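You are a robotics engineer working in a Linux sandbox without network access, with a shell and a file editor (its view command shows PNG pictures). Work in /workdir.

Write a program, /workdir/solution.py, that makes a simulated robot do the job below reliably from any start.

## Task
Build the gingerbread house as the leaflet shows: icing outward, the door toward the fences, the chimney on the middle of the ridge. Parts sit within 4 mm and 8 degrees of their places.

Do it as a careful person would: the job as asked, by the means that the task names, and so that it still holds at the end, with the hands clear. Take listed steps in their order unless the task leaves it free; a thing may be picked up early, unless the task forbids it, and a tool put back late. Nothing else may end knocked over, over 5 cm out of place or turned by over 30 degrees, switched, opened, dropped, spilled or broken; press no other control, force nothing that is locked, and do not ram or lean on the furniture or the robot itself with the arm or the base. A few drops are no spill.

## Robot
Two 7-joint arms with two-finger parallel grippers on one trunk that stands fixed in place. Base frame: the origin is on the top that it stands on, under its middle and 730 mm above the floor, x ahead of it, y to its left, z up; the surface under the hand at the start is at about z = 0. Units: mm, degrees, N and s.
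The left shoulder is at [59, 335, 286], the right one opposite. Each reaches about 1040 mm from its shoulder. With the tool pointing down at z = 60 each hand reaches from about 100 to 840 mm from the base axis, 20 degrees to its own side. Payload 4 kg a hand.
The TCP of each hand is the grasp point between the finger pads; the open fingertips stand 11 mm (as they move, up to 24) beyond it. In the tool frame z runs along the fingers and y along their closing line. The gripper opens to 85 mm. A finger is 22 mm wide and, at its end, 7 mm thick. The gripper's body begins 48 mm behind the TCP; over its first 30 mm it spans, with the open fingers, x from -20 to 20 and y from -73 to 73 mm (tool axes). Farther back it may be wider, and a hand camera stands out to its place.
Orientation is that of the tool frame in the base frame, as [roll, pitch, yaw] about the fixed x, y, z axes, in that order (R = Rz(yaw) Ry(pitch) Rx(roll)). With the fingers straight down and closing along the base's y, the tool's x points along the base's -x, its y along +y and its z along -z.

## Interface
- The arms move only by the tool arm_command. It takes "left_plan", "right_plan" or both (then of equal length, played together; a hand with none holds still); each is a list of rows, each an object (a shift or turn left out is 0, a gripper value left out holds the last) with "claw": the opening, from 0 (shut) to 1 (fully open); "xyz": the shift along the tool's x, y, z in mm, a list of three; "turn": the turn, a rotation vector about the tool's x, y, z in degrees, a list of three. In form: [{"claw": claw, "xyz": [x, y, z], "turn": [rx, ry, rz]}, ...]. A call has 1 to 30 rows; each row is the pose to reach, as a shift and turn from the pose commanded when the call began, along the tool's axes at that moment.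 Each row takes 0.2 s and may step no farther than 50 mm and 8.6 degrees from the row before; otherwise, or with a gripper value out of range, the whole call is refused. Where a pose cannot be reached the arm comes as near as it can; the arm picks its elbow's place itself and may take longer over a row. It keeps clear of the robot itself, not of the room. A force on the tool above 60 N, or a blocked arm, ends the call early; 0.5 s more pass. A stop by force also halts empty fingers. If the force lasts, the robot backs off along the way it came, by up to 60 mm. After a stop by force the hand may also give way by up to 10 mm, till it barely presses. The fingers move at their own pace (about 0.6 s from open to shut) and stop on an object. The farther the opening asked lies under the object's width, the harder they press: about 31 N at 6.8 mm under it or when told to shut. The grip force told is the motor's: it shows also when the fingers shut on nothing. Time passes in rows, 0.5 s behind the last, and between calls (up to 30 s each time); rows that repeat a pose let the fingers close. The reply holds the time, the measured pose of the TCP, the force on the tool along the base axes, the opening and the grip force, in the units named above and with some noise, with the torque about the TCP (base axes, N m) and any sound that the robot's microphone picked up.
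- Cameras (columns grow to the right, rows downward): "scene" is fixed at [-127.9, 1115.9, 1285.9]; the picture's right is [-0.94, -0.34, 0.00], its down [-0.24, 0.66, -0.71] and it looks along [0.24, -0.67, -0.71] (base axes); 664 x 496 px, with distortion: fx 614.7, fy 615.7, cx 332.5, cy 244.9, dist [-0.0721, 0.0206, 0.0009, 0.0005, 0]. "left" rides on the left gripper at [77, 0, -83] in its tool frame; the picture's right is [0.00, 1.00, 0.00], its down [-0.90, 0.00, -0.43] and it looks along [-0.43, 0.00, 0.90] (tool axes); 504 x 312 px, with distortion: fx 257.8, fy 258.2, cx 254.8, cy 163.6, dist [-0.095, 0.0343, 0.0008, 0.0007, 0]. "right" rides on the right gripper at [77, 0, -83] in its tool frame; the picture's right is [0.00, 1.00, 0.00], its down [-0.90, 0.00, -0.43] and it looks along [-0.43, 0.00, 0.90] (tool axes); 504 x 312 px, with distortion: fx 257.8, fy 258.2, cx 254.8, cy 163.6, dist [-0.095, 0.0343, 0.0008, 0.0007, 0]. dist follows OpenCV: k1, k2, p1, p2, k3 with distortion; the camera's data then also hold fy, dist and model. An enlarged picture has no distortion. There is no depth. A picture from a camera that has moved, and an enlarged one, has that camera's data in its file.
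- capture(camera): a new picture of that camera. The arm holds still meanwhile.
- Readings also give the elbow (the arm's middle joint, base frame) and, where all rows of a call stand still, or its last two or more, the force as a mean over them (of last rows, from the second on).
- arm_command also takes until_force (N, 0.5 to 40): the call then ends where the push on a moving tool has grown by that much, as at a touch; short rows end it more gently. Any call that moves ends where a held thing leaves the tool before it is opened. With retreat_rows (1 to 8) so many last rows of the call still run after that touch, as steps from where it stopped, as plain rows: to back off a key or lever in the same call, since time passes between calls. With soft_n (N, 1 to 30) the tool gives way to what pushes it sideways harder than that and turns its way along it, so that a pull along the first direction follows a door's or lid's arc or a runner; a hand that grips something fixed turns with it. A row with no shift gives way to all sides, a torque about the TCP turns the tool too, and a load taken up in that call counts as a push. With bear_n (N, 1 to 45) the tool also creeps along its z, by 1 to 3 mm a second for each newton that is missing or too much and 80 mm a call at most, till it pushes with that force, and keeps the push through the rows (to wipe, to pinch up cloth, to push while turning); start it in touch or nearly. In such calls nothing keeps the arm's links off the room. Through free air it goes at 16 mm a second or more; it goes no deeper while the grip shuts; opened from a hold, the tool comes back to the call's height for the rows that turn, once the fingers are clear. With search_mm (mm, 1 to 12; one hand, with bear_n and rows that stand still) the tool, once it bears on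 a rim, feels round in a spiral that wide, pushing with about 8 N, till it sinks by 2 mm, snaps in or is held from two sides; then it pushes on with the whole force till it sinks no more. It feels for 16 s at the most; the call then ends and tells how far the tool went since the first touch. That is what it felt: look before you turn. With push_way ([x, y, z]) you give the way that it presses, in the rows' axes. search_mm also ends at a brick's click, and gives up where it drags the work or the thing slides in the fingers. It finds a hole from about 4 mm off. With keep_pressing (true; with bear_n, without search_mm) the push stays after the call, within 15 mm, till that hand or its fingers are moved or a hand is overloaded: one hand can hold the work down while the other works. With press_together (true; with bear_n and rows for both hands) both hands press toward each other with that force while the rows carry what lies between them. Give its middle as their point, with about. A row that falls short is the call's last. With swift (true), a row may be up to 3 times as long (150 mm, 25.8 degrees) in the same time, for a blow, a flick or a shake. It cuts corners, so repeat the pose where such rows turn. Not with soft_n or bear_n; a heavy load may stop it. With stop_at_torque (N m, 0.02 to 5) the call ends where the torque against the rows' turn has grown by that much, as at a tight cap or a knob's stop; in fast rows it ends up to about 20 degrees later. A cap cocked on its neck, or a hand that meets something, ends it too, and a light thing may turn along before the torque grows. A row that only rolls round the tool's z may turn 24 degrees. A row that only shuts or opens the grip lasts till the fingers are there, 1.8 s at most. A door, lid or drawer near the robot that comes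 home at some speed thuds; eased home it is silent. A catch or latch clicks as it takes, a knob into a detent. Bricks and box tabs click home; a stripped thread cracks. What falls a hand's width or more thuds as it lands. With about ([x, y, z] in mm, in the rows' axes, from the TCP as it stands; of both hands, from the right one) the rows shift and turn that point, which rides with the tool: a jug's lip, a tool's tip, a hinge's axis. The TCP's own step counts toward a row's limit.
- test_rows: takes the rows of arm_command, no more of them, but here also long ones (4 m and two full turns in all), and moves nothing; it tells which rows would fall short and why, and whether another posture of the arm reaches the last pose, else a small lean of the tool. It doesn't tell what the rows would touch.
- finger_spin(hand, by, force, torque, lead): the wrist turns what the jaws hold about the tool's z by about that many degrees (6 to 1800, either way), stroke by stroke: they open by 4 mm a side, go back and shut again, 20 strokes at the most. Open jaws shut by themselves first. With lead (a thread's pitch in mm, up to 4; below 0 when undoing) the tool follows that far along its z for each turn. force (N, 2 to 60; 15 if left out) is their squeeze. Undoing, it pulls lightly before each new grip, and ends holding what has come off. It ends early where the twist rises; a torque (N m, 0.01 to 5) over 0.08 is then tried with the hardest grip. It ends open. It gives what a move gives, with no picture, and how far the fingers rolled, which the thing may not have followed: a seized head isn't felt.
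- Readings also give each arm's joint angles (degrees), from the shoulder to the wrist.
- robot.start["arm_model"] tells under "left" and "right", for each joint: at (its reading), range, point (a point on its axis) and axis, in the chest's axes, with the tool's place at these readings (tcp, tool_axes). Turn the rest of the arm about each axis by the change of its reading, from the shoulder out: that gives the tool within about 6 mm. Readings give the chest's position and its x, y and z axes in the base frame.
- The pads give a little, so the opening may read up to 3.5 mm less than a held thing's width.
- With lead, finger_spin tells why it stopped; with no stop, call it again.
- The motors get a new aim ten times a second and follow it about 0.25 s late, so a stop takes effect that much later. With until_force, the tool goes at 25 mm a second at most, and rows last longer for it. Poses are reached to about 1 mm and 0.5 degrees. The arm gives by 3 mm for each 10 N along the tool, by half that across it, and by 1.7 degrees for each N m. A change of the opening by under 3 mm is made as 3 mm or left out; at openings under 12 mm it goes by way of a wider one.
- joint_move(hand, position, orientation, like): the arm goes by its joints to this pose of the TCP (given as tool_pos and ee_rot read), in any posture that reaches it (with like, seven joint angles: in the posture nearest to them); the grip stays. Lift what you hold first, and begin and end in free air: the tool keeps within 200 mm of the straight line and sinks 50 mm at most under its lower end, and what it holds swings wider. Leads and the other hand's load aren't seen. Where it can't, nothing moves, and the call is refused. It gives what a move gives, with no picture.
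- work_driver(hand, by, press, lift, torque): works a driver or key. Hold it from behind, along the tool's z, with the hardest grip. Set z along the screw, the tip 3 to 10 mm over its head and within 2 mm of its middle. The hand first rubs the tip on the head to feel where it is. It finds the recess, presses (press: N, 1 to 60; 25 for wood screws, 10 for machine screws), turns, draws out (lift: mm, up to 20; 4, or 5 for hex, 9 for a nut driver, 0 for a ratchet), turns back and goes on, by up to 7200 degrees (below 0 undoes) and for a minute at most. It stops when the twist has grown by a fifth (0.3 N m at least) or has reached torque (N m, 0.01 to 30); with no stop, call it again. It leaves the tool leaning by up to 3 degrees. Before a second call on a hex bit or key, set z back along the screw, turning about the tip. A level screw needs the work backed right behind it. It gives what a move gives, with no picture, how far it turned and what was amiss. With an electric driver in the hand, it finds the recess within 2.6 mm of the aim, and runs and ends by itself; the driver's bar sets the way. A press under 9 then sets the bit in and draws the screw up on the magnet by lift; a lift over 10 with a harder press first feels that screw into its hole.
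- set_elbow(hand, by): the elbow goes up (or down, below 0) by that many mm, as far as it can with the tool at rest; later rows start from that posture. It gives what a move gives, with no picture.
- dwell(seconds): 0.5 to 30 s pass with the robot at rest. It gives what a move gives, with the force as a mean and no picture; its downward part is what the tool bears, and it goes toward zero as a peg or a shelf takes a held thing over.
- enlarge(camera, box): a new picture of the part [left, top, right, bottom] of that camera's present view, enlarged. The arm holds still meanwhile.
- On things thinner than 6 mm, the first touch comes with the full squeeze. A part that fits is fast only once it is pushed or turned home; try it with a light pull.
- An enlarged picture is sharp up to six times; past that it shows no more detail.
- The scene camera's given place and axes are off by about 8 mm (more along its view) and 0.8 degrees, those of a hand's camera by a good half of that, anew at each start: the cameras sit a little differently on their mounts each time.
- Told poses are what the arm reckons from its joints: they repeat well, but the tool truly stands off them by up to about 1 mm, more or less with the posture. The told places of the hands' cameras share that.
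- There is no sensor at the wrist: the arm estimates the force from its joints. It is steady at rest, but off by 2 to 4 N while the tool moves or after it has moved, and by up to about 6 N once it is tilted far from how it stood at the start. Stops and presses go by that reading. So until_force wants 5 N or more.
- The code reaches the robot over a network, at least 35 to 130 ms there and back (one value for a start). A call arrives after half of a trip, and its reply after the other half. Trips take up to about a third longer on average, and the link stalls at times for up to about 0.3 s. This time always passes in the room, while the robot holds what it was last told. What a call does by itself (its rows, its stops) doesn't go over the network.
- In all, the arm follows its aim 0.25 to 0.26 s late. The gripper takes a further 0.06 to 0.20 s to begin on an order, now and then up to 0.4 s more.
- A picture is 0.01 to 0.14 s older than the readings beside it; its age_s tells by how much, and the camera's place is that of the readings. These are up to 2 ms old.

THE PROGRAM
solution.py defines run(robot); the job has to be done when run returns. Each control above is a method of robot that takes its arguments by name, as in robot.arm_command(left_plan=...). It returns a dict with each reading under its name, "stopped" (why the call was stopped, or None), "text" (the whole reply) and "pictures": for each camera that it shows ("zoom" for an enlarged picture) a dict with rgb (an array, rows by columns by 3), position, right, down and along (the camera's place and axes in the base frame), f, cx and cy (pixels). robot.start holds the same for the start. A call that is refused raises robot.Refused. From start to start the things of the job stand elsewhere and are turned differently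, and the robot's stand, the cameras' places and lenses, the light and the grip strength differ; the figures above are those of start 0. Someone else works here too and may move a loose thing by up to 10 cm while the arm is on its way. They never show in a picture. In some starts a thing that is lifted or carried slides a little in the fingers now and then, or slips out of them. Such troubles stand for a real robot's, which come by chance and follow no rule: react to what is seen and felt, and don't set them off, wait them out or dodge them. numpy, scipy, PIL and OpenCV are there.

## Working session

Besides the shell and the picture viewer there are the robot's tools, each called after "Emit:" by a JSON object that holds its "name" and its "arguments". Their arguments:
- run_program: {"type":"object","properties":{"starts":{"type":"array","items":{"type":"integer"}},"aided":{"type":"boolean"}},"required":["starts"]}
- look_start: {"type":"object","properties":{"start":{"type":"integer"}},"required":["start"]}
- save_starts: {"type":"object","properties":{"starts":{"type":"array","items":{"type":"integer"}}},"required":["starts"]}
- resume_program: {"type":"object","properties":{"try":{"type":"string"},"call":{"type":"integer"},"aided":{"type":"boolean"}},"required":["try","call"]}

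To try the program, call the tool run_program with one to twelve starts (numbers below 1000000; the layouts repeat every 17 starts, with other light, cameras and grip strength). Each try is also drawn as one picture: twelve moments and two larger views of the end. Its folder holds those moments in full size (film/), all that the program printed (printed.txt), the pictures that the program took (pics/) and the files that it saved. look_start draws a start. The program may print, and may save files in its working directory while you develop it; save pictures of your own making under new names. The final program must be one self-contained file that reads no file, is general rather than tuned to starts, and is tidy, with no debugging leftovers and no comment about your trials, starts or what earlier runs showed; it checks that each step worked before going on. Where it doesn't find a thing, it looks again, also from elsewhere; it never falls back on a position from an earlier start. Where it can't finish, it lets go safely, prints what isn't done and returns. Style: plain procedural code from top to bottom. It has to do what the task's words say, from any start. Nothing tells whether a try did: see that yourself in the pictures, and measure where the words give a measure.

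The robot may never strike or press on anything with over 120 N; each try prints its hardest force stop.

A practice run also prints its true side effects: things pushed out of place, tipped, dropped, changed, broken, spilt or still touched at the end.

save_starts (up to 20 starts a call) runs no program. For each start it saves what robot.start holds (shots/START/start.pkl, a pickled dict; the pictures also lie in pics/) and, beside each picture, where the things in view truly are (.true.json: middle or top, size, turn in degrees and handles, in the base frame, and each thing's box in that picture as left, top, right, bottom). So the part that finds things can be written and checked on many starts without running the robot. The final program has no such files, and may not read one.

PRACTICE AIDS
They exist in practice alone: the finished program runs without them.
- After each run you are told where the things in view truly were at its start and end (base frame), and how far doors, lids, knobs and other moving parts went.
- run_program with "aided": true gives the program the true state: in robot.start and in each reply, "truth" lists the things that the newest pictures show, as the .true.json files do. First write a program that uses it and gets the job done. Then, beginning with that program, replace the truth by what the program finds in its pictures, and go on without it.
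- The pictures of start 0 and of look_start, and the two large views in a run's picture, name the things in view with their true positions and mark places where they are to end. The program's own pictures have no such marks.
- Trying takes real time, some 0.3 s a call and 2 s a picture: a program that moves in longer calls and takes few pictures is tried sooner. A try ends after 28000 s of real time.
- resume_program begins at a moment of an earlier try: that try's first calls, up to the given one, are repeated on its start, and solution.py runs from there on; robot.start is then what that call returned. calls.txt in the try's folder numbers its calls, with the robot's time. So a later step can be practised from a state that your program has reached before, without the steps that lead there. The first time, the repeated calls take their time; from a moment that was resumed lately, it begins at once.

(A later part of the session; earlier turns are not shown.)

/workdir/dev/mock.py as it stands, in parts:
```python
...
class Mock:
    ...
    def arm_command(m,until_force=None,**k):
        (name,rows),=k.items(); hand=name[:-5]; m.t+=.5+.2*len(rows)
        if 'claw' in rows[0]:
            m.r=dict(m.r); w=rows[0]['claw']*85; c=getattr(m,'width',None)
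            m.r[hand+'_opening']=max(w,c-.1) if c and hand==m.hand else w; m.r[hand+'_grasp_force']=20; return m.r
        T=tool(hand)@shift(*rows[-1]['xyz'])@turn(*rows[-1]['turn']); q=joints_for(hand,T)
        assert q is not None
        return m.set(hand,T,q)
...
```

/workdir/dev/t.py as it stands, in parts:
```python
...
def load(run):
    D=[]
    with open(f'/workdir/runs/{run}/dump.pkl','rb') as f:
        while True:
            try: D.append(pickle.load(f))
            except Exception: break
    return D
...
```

View /tmp/m.png

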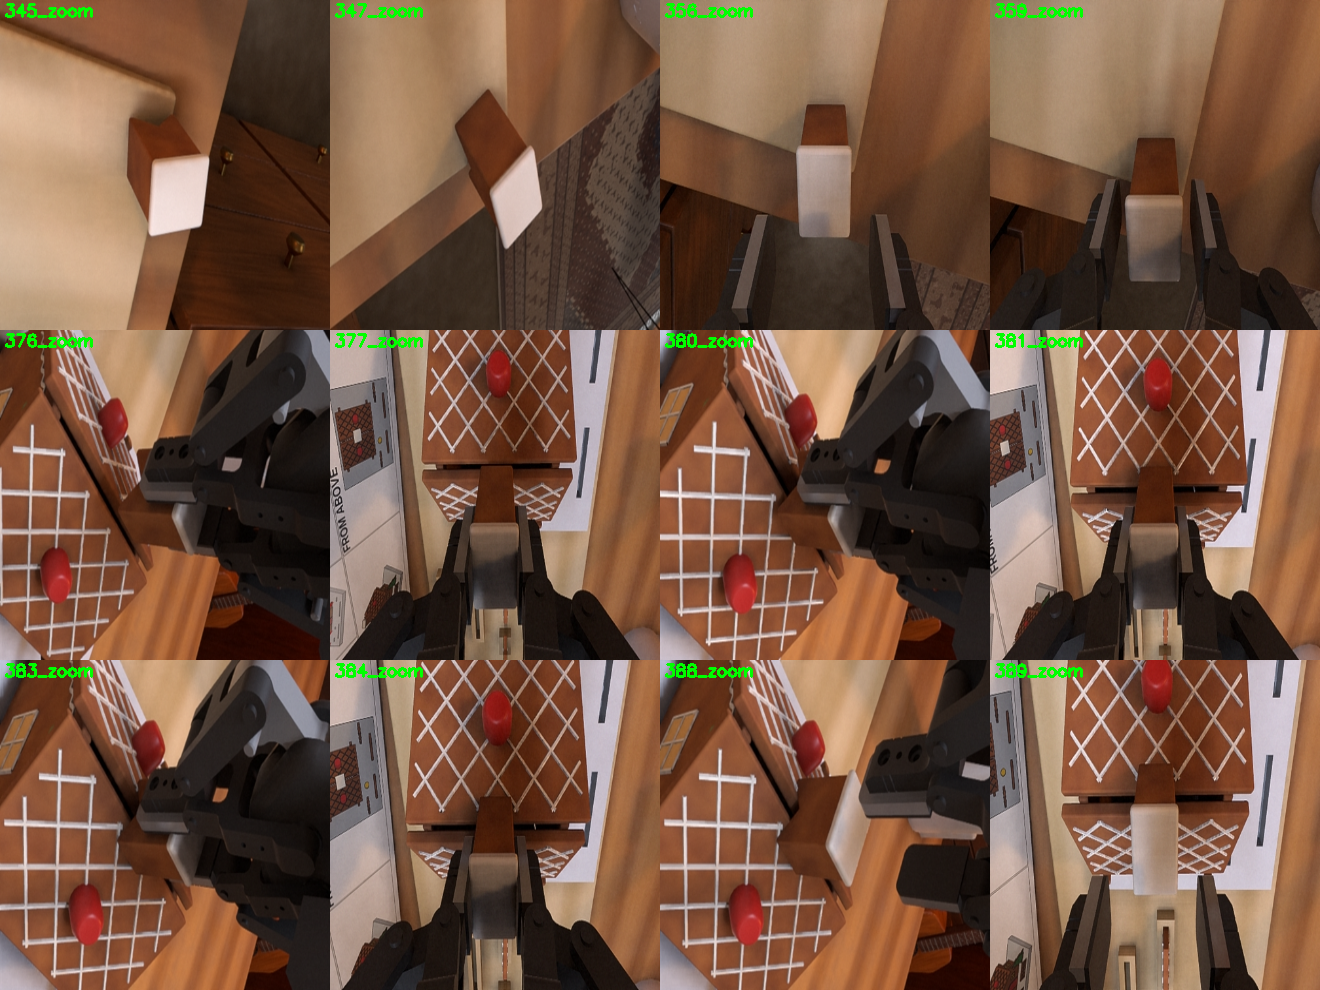

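```bash
cd /workdir && sed -n '359,376p' runs/035_start2021/calls.txt | tr '\n' ';'; echo; for s in 3025 2021 2007 2016 3009 3014; do echo "== $s"; awk '/== chimney/{f=1} /== left fir/{f=0} f' runs/036_start$s/log.txt | grep "squeeze\|grip \|HITCH\|stopped" | cut -c1-200 | head -12; done; echo; echo 3025 all; grep squeeze runs/036_start3025/log.txt | head -6 | cut -c1-160
```

```text
359 612.2 s arm_command;360 612.3 s enlarge;361 613.7 s arm_command;362 614.9 s arm_command;363 616.1 s arm_command;364 618.1 s arm_command;365 621.0 s joint_move;366 622.5 s joint_move;367 623.9 s arm_command;368 629.6 s joint_move;369 629.6 s enlarge;370 629.8 s enlarge;371 630.6 s arm_command;372 633.8 s arm_command;373 633.9 s enlarge;374 634.0 s enlarge;375 635.5 s arm_command;376 635.5 s enlarge;
== 3025
 504   grip left w 47 lean 90 yaw 66
 520   #302 arm_command ['stopped in row 2 (left hand): the held thing left the tool; the commanded pose is now the measured one']
 531   #310 arm_command ['stopped in row 2 (left hand): the held thing left the tool; the commanded pose is now the measured one']
 536   squeeze False 47 aside -0.4>-0.1 44.7:44.3/0.1 44.1:44.3/0.1 43.5:43.6/1.1 42.8:43.2/1.8 42.0:45.7/0.1 41.0:41.0/0.8
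 539   HITCH the fingers missed it
 550   grip right w 47 lean 90 yaw 65
 598   squeeze False 47 aside 0.7>-0.3 44.7:45.4/0.1 44.1:43.9/0.0 43.5:43.2/0.1 42.8:43.2/0.0 42.0:42.1/0.1 41.0:41.8/0.3
 600   HITCH the fingers missed it
 616   grip left w 47 lean 90 yaw 63
 646   squeeze False 47 aside -0.1>-0.1 44.7:45.4/0.2 44.1:43.9/0.1 43.5:43.9/0.1 42.8:43.2/0.0 42.0:42.1/0.5 41.0:41.8/1.2
 649   HITCH the fingers missed it
 660   grip right w 47 lean 90 yaw 63
== 2021
 574   grip right w 28.5 lean 0 yaw -76
 593   squeeze True 28.5 aside 0.1>0.1 26.2:26.9/3.7
== 2007
 516   grip left w 28.5 lean 0 yaw -33
 530   squeeze True 28.5 aside -0.2>-0.2 26.2:27.5/4.1
== 2016
 518   grip left w 26.0 lean 120 yaw -20
 530   squeeze True 26.0 aside 0.0>0.0 23.7:25.2/4.3
 532   HITCH it found no way there; nothing moved
 538   HITCH it found no way there; nothing moved
 561   squeeze True 34.5 aside -0.0>-2.3 32.2:33.9/3.7
 592   HITCH it cannot be made out in the fingers
== 3009
 507   grip right w 28.5 lean 90 yaw -8
 545   squeeze True 28.5 aside -0.4>0.5 26.2:26.0/0.4 25.6:26.0/0.0 25.0:25.6/1.9 24.3:25.6/2.9 23.5:25.3/5.3
 556   HITCH it found no way there; nothing moved
== 3014
 505   grip right w 47 lean 90 yaw -46
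 548   #313 arm_command ['stopped in row 2 (right hand): the held thing left the tool; the commanded pose is now the measured one']
 550   squeeze True 47 aside -0.3>0.1 44.7:46.0/1.8 44.1:46.0/3.7
 580   squeeze True 28.5 aside 0.1>0.6 26.2:28.1/3.9

3025 all
 128   squeeze True 7 aside 0.2>0.2 6.2:6.8/0.9 6.0:6.8/3.0
 184   squeeze True 7 aside -0.5>0.8 6.2:6.8/2.4
 245   squeeze True 7 aside 0.7>0.2 6.2:6.8/2.7
 310   squeeze True 7 aside 0.2>0.2 6.2:7.2/0.0 6.0:6.8/2.5
 408   squeeze True 21 aside -0.2>-0.2 18.0:20.2/9.9
 460   squeeze True 21 aside 1.6>-0.8 18.0:20.2/8.6
```

```bash
cd /workdir && sed -n '/== chimney/,$p' runs/036_start3025/log.txt | cut -c1-190 | head -14; python3 - <<'E'
import pickle
f=open('/workdir/runs/036_start3025/dump.pkl','rb'); last=None
while True:
    try: d=pickle.load(f)
    except EOFError: break
    if d['tag']=='view' and d['t']>490:
        for t in d['truth']:
            if 'chimney' in t['name']:
                r={k:v for k,v in t.items() if k not in('name','box')}
                if r!=last: print(d['id'],round(d['t']),r)
                last=r
E
cat dev/z_sq.py | head -40
```

```text
 485 == chimney call 286 real 597
 504   confirm True v[118, 119] n1 sure 0.88 moved [ 0.4  0.  -1.9 -1.2 -0.2 -0.4] true [185, 427, 17] yaw 155 tilt 88 err [-0.3  0.1  0.2]
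 504   grip left w 47 lean 90 yaw 66
 517   still True v120 [-0.1  0.3  0.2  0.6  0.2  0. ] true [185, 427, 17] yaw 155 tilt 88 err [-0.5  0.2  0.2]
 520   still True v121 [-0.  -0.   0.1  0.1  0.1 -0.1] true [185, 427, 17] yaw 155 tilt 88 err [-0.5  0.2  0.1]
 520   #302 arm_command ['stopped in row 2 (left hand): the held thing left the tool; the commanded pose is now the measured one']
 531   #310 arm_command ['stopped in row 2 (left hand): the held thing left the tool; the commanded pose is now the measured one']
 536   squeeze False 47 aside -0.4>-0.1 44.7:44.3/0.1 44.1:44.3/0.1 43.5:43.6/1.1 42.8:43.2/1.8 42.0:45.7/0.1 41.0:41.0/0.8
 539   HITCH the fingers missed it
 550   confirm True v[122, 123] n1 sure 0.69 moved [ 0.  -1.4 -0.2 -3.2 -0.2 -0.1] true [185, 427, 17] yaw 154 tilt 88 err [ 1.7 -1.4 -0.2]
 550   grip right w 47 lean 90 yaw 65
 577   still True v124 [ 0.1  0.1  0.   0.  -0.1  0.1] true [185, 427, 17] yaw 154 tilt 88 err [ 1.7 -1.5 -0. ]
 580   still True v125 [ 0.1  0.1 -0.   0.  -0.1  0.1] true [185, 427, 17] yaw 154 tilt 88 err [ 1.7 -1.6  0. ]
 598   squeeze False 47 aside 0.7>-0.3 44.7:45.4/0.1 44.1:43.9/0.0 43.5:43.2/0.1 42.8:43.2/0.0 42.0:42.1/0.1 41.0:41.8/0.3
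118 497 {'centre': [185.0, 427.0, 17.0], 'size': [35.0, 29.0, 47.0], 'yaw': 155.0, 'tilt': 88, 'foot_top_z': [-1.0, 35.0]}
122 546 {'centre': [185.0, 427.0, 17.0], 'size': [35.0, 29.0, 47.0], 'yaw': 154.0, 'tilt': 88, 'foot_top_z': [-2.0, 35.0]}
126 610 {'centre': [187.0, 426.0, 17.0], 'size': [35.0, 29.0, 47.0], 'yaw': 155.0, 'tilt': 88, 'foot_top_z': [-2.0, 35.0]}
130 656 {'centre': [185.0, 426.0, 17.0], 'size': [35.0, 29.0, 47.0], 'yaw': 153.0, 'tilt': 88, 'foot_top_z': [-2.0, 35.0]}
134 711 {'centre': [187.0, 426.0, 17.0], 'size': [35.0, 29.0, 47.0], 'yaw': 154.0, 'tilt': 88, 'foot_top_z': [-2.0, 35.0]}
138 773 {'centre': [188.0, 426.0, 17.0], 'size': [35.0, 29.0, 47.0], 'yaw': 154.0, 'tilt': 88, 'foot_top_z': [-2.0, 35.0]}
142 820 {'centre': [188.0, 423.0, 17.0], 'size': [35.0, 29.0, 47.0], 'yaw': 155.0, 'tilt': 88, 'foot_top_z': [-2.0, 35.0]}
146 885 {'centre': [189.0, 423.0, 17.0], 'size': [35.0, 29.0, 47.0], 'yaw': 155.0, 'tilt': 88, 'foot_top_z': [-2.0, 35.0]}

import pickle as _p
_R = []
_PLANS = [(6.2,), (10.5, 6.2), (6.7,), (10.5, 6.7), (15, 6.2), (12, 6.45)]
def squeeze(hand, width):
    rob, dice, home = S['robot'], np.random.default_rng(int(S['reading']['t'] * 10)), S['aim'][hand]
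    def go(o):
        r = S['reading'] = rob.arm_command(**{hand + '_plan': [{'claw': o / 85}] * 2}); S['jaws'][hand] = o
        return r['t'], r[hand + '_opening'], r[hand + '_grasp_force']
    for k in range(45):
        plan, off = _PLANS[dice.integers(len(_PLANS))], dice.uniform(-1.3, 1.3)
        glide(hand, home @ shift(y=off))
        t = S['reading']['t']
        got = [go(o) for o in plan] + [go(plan[-1])]
        _R.append((S['now'], hand, k, plan, off, t, got))
        go(23)
        if max(g[2] for g in got) > 12 or min(g[1] for g in got) < 5.7: break
    _p.dump(_R, open('sq.pkl', 'wb'))
    return False
def run(robot):
    begin(robot); get_bearings()
    for p in S['pieces']:
        if p['kind'] in ('roof', 'chimney', 'lamp'): continue
        S['now'] = p['name']
        try: pick(p)
        except Hitch as h: pass
        S['claimed'] = {hand: [] for hand in SIDE}
```

```bash
cd /workdir && python3 - <<'E'
import pickle,cv2,numpy as np
f=open('/workdir/runs/036_start3025/dump.pkl','rb'); ims=[]
while True:
    try: d=pickle.load(f)
    except EOFError: break
    if d['tag']=='view' and 495<d['t']<650:
        im=cv2.imdecode(d['pic']['rgb'],1)[...,::-1]; k=330/max(im.shape[:2]); im=cv2.resize(im,None,fx=k,fy=k); o=np.zeros((260,330,3),np.uint8); h=min(260,im.shape[0]); o[:h,:im.shape[1]]=im[:h]
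        cv2.putText(o,'%d %s %ds'%(d['id'],d['hand'],d['t']),(4,16),0,.55,(0,255,0),2); ims.append(o)
ims=ims[:12]; ims+=[np.zeros_like(ims[0])]*(12-len(ims))
cv2.imwrite('/tmp/m.png',np.vstack([np.hstack(ims[i:i+4]) for i in (0,4,8)]))
E
```

```text
(no output)
```

View /tmp/m.png

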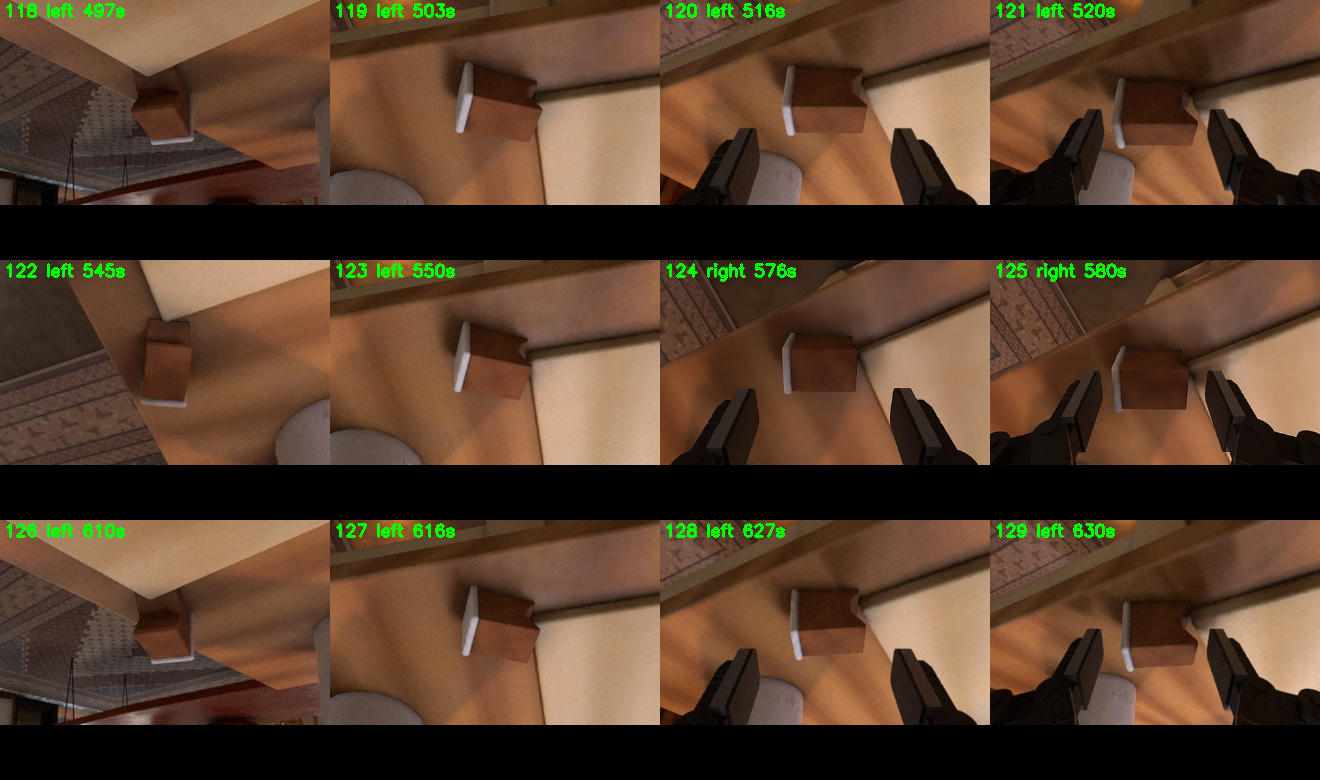

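```bash
cd /workdir && sed -n '299,304p' runs/036_start3025/calls.txt | tr '\n' ';'; cat > dev/q0.py <<'E'
def go(robot, h, *os):
    r = robot.arm_command(**{h + '_plan': [{'claw': o / 85} for o in os]})
    print('go', os, 't %.2f' % r['t'], r[h + '_opening'], r[h + '_grasp_force'], r[h + '_ft_force'], (r['stopped'] or '')[:60], [l for l in r['text'].split('\n') if 'heard' in l])
    return r
def hand_of(robot):
    return min(('left', 'right'), key=lambda h: robot.start[h + '_opening'])
E
cat dev/q0.py - > solution.py <<'E'
def run(robot):
    h = hand_of(robot); print(h, robot.start[h + '_opening'], robot.start[h + '_tool_pos'], robot.start[h + '_ee_rot'])
    w = robot.start[h + '_opening'] - 16
    w = 28.5 if w < 35 else 47
    r = go(robot, h, w - 2.3, w - 2.3); print(r['text'][:100])
    go(robot, h, w - 2.3, w - 2.3)
    go(robot, h, w + 8, w + 8)
E
```

```text
299 517.6 s arm_command;300 520.0 s arm_command;301 520.1 s enlarge;302 521.9 s arm_command;303 523.1 s arm_command;304 524.5 s arm_command;
```

Emit:
{"name": "resume_program", "arguments": {"try": "035_start2021", "call": 360, "aided": true}}

```text
start 2021: the program ran to its end; ended at 615 s after 3 calls; force stops 0; side effects: ginger chimney broken; picture: runs/037_start2021/film.png
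truly, at the start (base frame, mm): door gable middle [470.0, 240.0, 76.0], turned -90.0 degrees; window gable middle [472.0, -300.0, 76.0], turned -90.0 degrees; gingerbread wall middle [412.0, 230.0, 49.0], turned -90.0 degrees; gingerbread wall middle [412.0, -290.0, 49.0], turned -90.0 degrees; gingerbread fir middle [357.0, 290.0, 53.0], turned -90.0 degrees; gingerbread fir middle [357.0, -350.0, 53.0], turned -90.0 degrees; gingerbread fence middle [357.0, 180.0, 32.0], turned -90.0 degrees; gingerbread fence middle [357.0, -240.0, 32.0], turned -90.0 degrees; gingerbread roof middle [222.0, 196.0, 25.0], turned -81.0 degrees; gingerbread roof middle [267.0, -265.0, 25.0], turned 0.0 degrees; gingerbread chimney middle [231.0, 357.0, 36.0], turned 103.0 degrees; candy lamp middle [267.0, -385.0, 50.0], turned -90.0 degrees; gingerbread leaflet middle [632.0, 83.0, 133.0], turned -96.0 degrees; slotted base middle [332.0, -30.0, 23.0], turned -90.0 degrees; pastry board middle [357.0, -30.0, 13.0], turned -90.0 degrees; red t-shirt middle [669.0, -317.0, 31.0], its own corners (two of the hem, then the upper outer ends) [[646.0, -346.0, 1.0], [654.0, -283.0, 1.0], [645.0, -230.0, 1.0], [707.0, -356.0, 1.0]], the middle of its top edge [681.0, -295.0, 58.0], 20% lying open
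truly, at the end (base frame, mm): door gable middle [315.0, -31.0, 84.0], turned -90.0 degrees; window gable middle [417.0, -29.0, 84.0], turned 90.0 degrees; gingerbread wall middle [367.0, 26.0, 57.0], turned 180.0 degrees; gingerbread wall middle [367.0, -86.0, 57.0], turned 0.0 degrees; gingerbread fir middle [357.0, 290.0, 53.0], turned -90.0 degrees; gingerbread fir middle [357.0, -350.0, 53.0], turned -90.0 degrees; gingerbread fence middle [357.0, 180.0, 32.0], turned -90.0 degrees; gingerbread fence middle [357.0, -240.0, 32.0], turned -90.0 degrees; gingerbread roof middle [367.0, 14.0, 127.0], turned -89.0 degrees; gingerbread roof middle [366.0, -74.0, 127.0], turned 91.0 degrees; gingerbread chimney middle [367.0, -30.0, 170.0], turned 91.0 degrees; candy lamp middle [267.0, -385.0, 50.0], turned -90.0 degrees; slotted base middle [332.0, -30.0, 23.0], turned -90.0 degrees; pastry board middle [357.0, -30.0, 13.0], turned -90.0 degrees; gingerbread leaflet middle [632.0, 83.0, 133.0], turned -96.0 degrees; top right linen drawer middle [512.0, 704.0, 46.0], slid to 0.0 (shut 0.0, open 304.0)
truly, parts that move: top right linen drawer slides from 0 (shut) to 304 (open) mm: 0 at the start, 0 to 0 on the way, 0 at the end
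left 23.2 [357.0, 289.6, 77.6] [179.9, 0.4, -89.8]
go (26.2, 26.2) t 613.30 26.5 0.1 [-0.1, -0.2, 1.1]  []
t: 613.3
left_tool_pos: [357.0, 289.6, 77.6]
left_ee_rot: [179.9, 0.4, -89.8]
left_ft_force: [-0.1, 
go (26.2, 26.2) t 614.30 26.5 0.1 [0.0, 0.2, 1.2]  []
go (36.5, 36.5) t 615.40 36.3 0.0 [-0.1, -0.2, 1.1]  []
```

```bash
cd /workdir && cat > dev/pmap.py <<'E'
import sys,glob
d=f'/workdir/runs/{sys.argv[1]}'
calls=[l.split() for l in open(d+'/calls.txt')]
pc=[c for c in calls if c[-1] in('enlarge','capture')]
P=[p.split('/')[-1][:-4] for p in sorted(glob.glob(d+'/pics/*.png'))]
print(len(pc),len(P),P[:6])
import json
P=[p for p in P if not p.startswith('000')]
for c,p in zip(pc,P):
    if int(sys.argv[2])<=int(p[:3])<=int(sys.argv[3]): print(p,'call',c[0],c[1],end=' | ')
E
python3 dev/pmap.py 035_start2021 340 390; echo; sed -n '312,345p' runs/035_start2021/calls.txt | sed 's/arm_command/arm/;s/joint_move/jm/' | tr '\n' ';'
```

```text
216 219 ['000_left', '000_right', '000_scene', '004_right', '006_right', '009_right']
341_zoom call 303 527.2 | 342_zoom call 304 527.3 | 345_zoom call 307 532.4 | 347_zoom call 309 534.9 | 356_zoom call 317 554.8 | 359_zoom call 320 558.8 | 376_zoom call 336 582.4 | 377_zoom call 337 582.5 | 380_zoom call 340 585.5 | 381_zoom call 341 585.6 | 383_zoom call 343 587.1 | 384_zoom call 344 587.2 | 388_zoom call 348 592.1 | 389_zoom call 349 592.3 | 
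312 542.8 s jm;313 546.1 s jm;314 549.9 s jm;315 553.7 s jm;316 554.8 s jm;317 554.8 s enlarge;318 555.7 s arm;319 558.7 s arm;320 558.8 s enlarge;321 560.2 s arm;322 561.1 s arm;323 562.3 s arm;324 563.7 s arm;325 564.9 s arm;326 566.1 s arm;327 567.9 s arm;328 569.1 s arm;329 570.2 s arm;330 571.4 s arm;331 572.8 s arm;332 574.4 s arm;333 577.4 s jm;334 579.2 s jm;335 582.3 s jm;336 582.4 s enlarge;337 582.5 s enlarge;338 583.4 s arm;339 585.4 s arm;340 585.5 s enlarge;341 585.6 s enlarge;342 587.1 s arm;343 587.1 s enlarge;344 587.2 s enlarge;345 588.5 s arm;
```

```bash
cd /workdir && cat dev/q0.py - > solution.py <<'E'
def run(robot):
    h = 'right' if robot.start['right_opening'] < 70 and robot.start['right_tool_pos'][2] < 80 else 'left'
    print(h, robot.start[h + '_opening'], robot.start[h + '_tool_pos'], robot.start[h + '_ee_rot'])
    w = 28.5 if robot.start[h + '_opening'] < 51 else 47
    for u in (2.3, 2.9, 3.5):
        r = go(robot, h, w - u, w - u)
        go(robot, h, w + 8, w + 8)
E
```

```text
(no output)
```

Emit:
{"name": "resume_program", "arguments": {"try": "035_start2021", "call": 320, "aided": true}}

```text
start 2021: the program ran to its end; ended at 567 s after 6 calls; force stops 0; side effects: none; picture: runs/038_start2021/film.png
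truly, at the start (base frame, mm): door gable middle [470.0, 240.0, 76.0], turned -90.0 degrees; window gable middle [472.0, -300.0, 76.0], turned -90.0 degrees; gingerbread wall middle [412.0, 230.0, 49.0], turned -90.0 degrees; gingerbread wall middle [412.0, -290.0, 49.0], turned -90.0 degrees; gingerbread fir middle [357.0, 290.0, 53.0], turned -90.0 degrees; gingerbread fir middle [357.0, -350.0, 53.0], turned -90.0 degrees; gingerbread fence middle [357.0, 180.0, 32.0], turned -90.0 degrees; gingerbread fence middle [357.0, -240.0, 32.0], turned -90.0 degrees; gingerbread roof middle [222.0, 196.0, 25.0], turned -81.0 degrees; gingerbread roof middle [267.0, -265.0, 25.0], turned 0.0 degrees; gingerbread chimney middle [231.0, 357.0, 36.0], turned 103.0 degrees; candy lamp middle [267.0, -385.0, 50.0], turned -90.0 degrees; gingerbread leaflet middle [632.0, 83.0, 133.0], turned -96.0 degrees; slotted base middle [332.0, -30.0, 23.0], turned -90.0 degrees; pastry board middle [357.0, -30.0, 13.0], turned -90.0 degrees; red t-shirt middle [669.0, -317.0, 31.0], its own corners (two of the hem, then the upper outer ends) [[646.0, -346.0, 1.0], [654.0, -283.0, 1.0], [645.0, -230.0, 1.0], [707.0, -356.0, 1.0]], the middle of its top edge [681.0, -295.0, 58.0], 20% lying open
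truly, at the end (base frame, mm): door gable middle [315.0, -31.0, 84.0], turned -90.0 degrees; window gable middle [417.0, -29.0, 84.0], turned 90.0 degrees; gingerbread wall middle [367.0, 26.0, 57.0], turned 180.0 degrees; gingerbread wall middle [367.0, -86.0, 57.0], turned 0.0 degrees; gingerbread fir middle [357.0, 290.0, 53.0], turned -90.0 degrees; gingerbread fence middle [357.0, 180.0, 32.0], turned -90.0 degrees; gingerbread fence middle [357.0, -240.0, 32.0], turned -90.0 degrees; gingerbread roof middle [367.0, 14.0, 127.0], turned -89.0 degrees; gingerbread chimney middle [231.0, 357.0, 36.0], turned 104.0 degrees; candy lamp middle [267.0, -385.0, 50.0], turned -90.0 degrees; spider plant middle [590.0, 636.0, 376.0], turned -90.0 degrees; slotted base middle [332.0, -30.0, 23.0], turned -90.0 degrees; pastry board middle [357.0, -30.0, 13.0], turned -90.0 degrees; top right linen drawer middle [512.0, 704.0, 46.0], slid to 0.0 (shut 0.0, open 304.0)
truly, parts that move: top right linen drawer slides from 0 (shut) to 304 (open) mm: 0 at the start, 0 to 0 on the way, 0 at the end
right 44.4 [231.0, 357.5, 55.4] [179.9, 0.1, -76.4]
go (26.2, 26.2) t 560.60 26.0 0.0 [0.9, 2.1, 0.7] stopped in row 2 (right hand): the held thing left the tool; []
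go (36.5, 36.5) t 561.80 36.8 0.1 [1.0, 1.9, 0.5]  []
go (25.6, 25.6) t 563.00 26.0 0.5 [0.9, 2.1, 0.4]  []
go (36.5, 36.5) t 564.20 37.3 0.0 [1.0, 2.0, 0.7]  []
go (25.0, 25.0) t 565.40 25.5 1.7 [1.1, 1.9, 0.4]  []
go (36.5, 36.5) t 566.50 36.3 0.0 [1.0, 1.8, 0.4]  []
```

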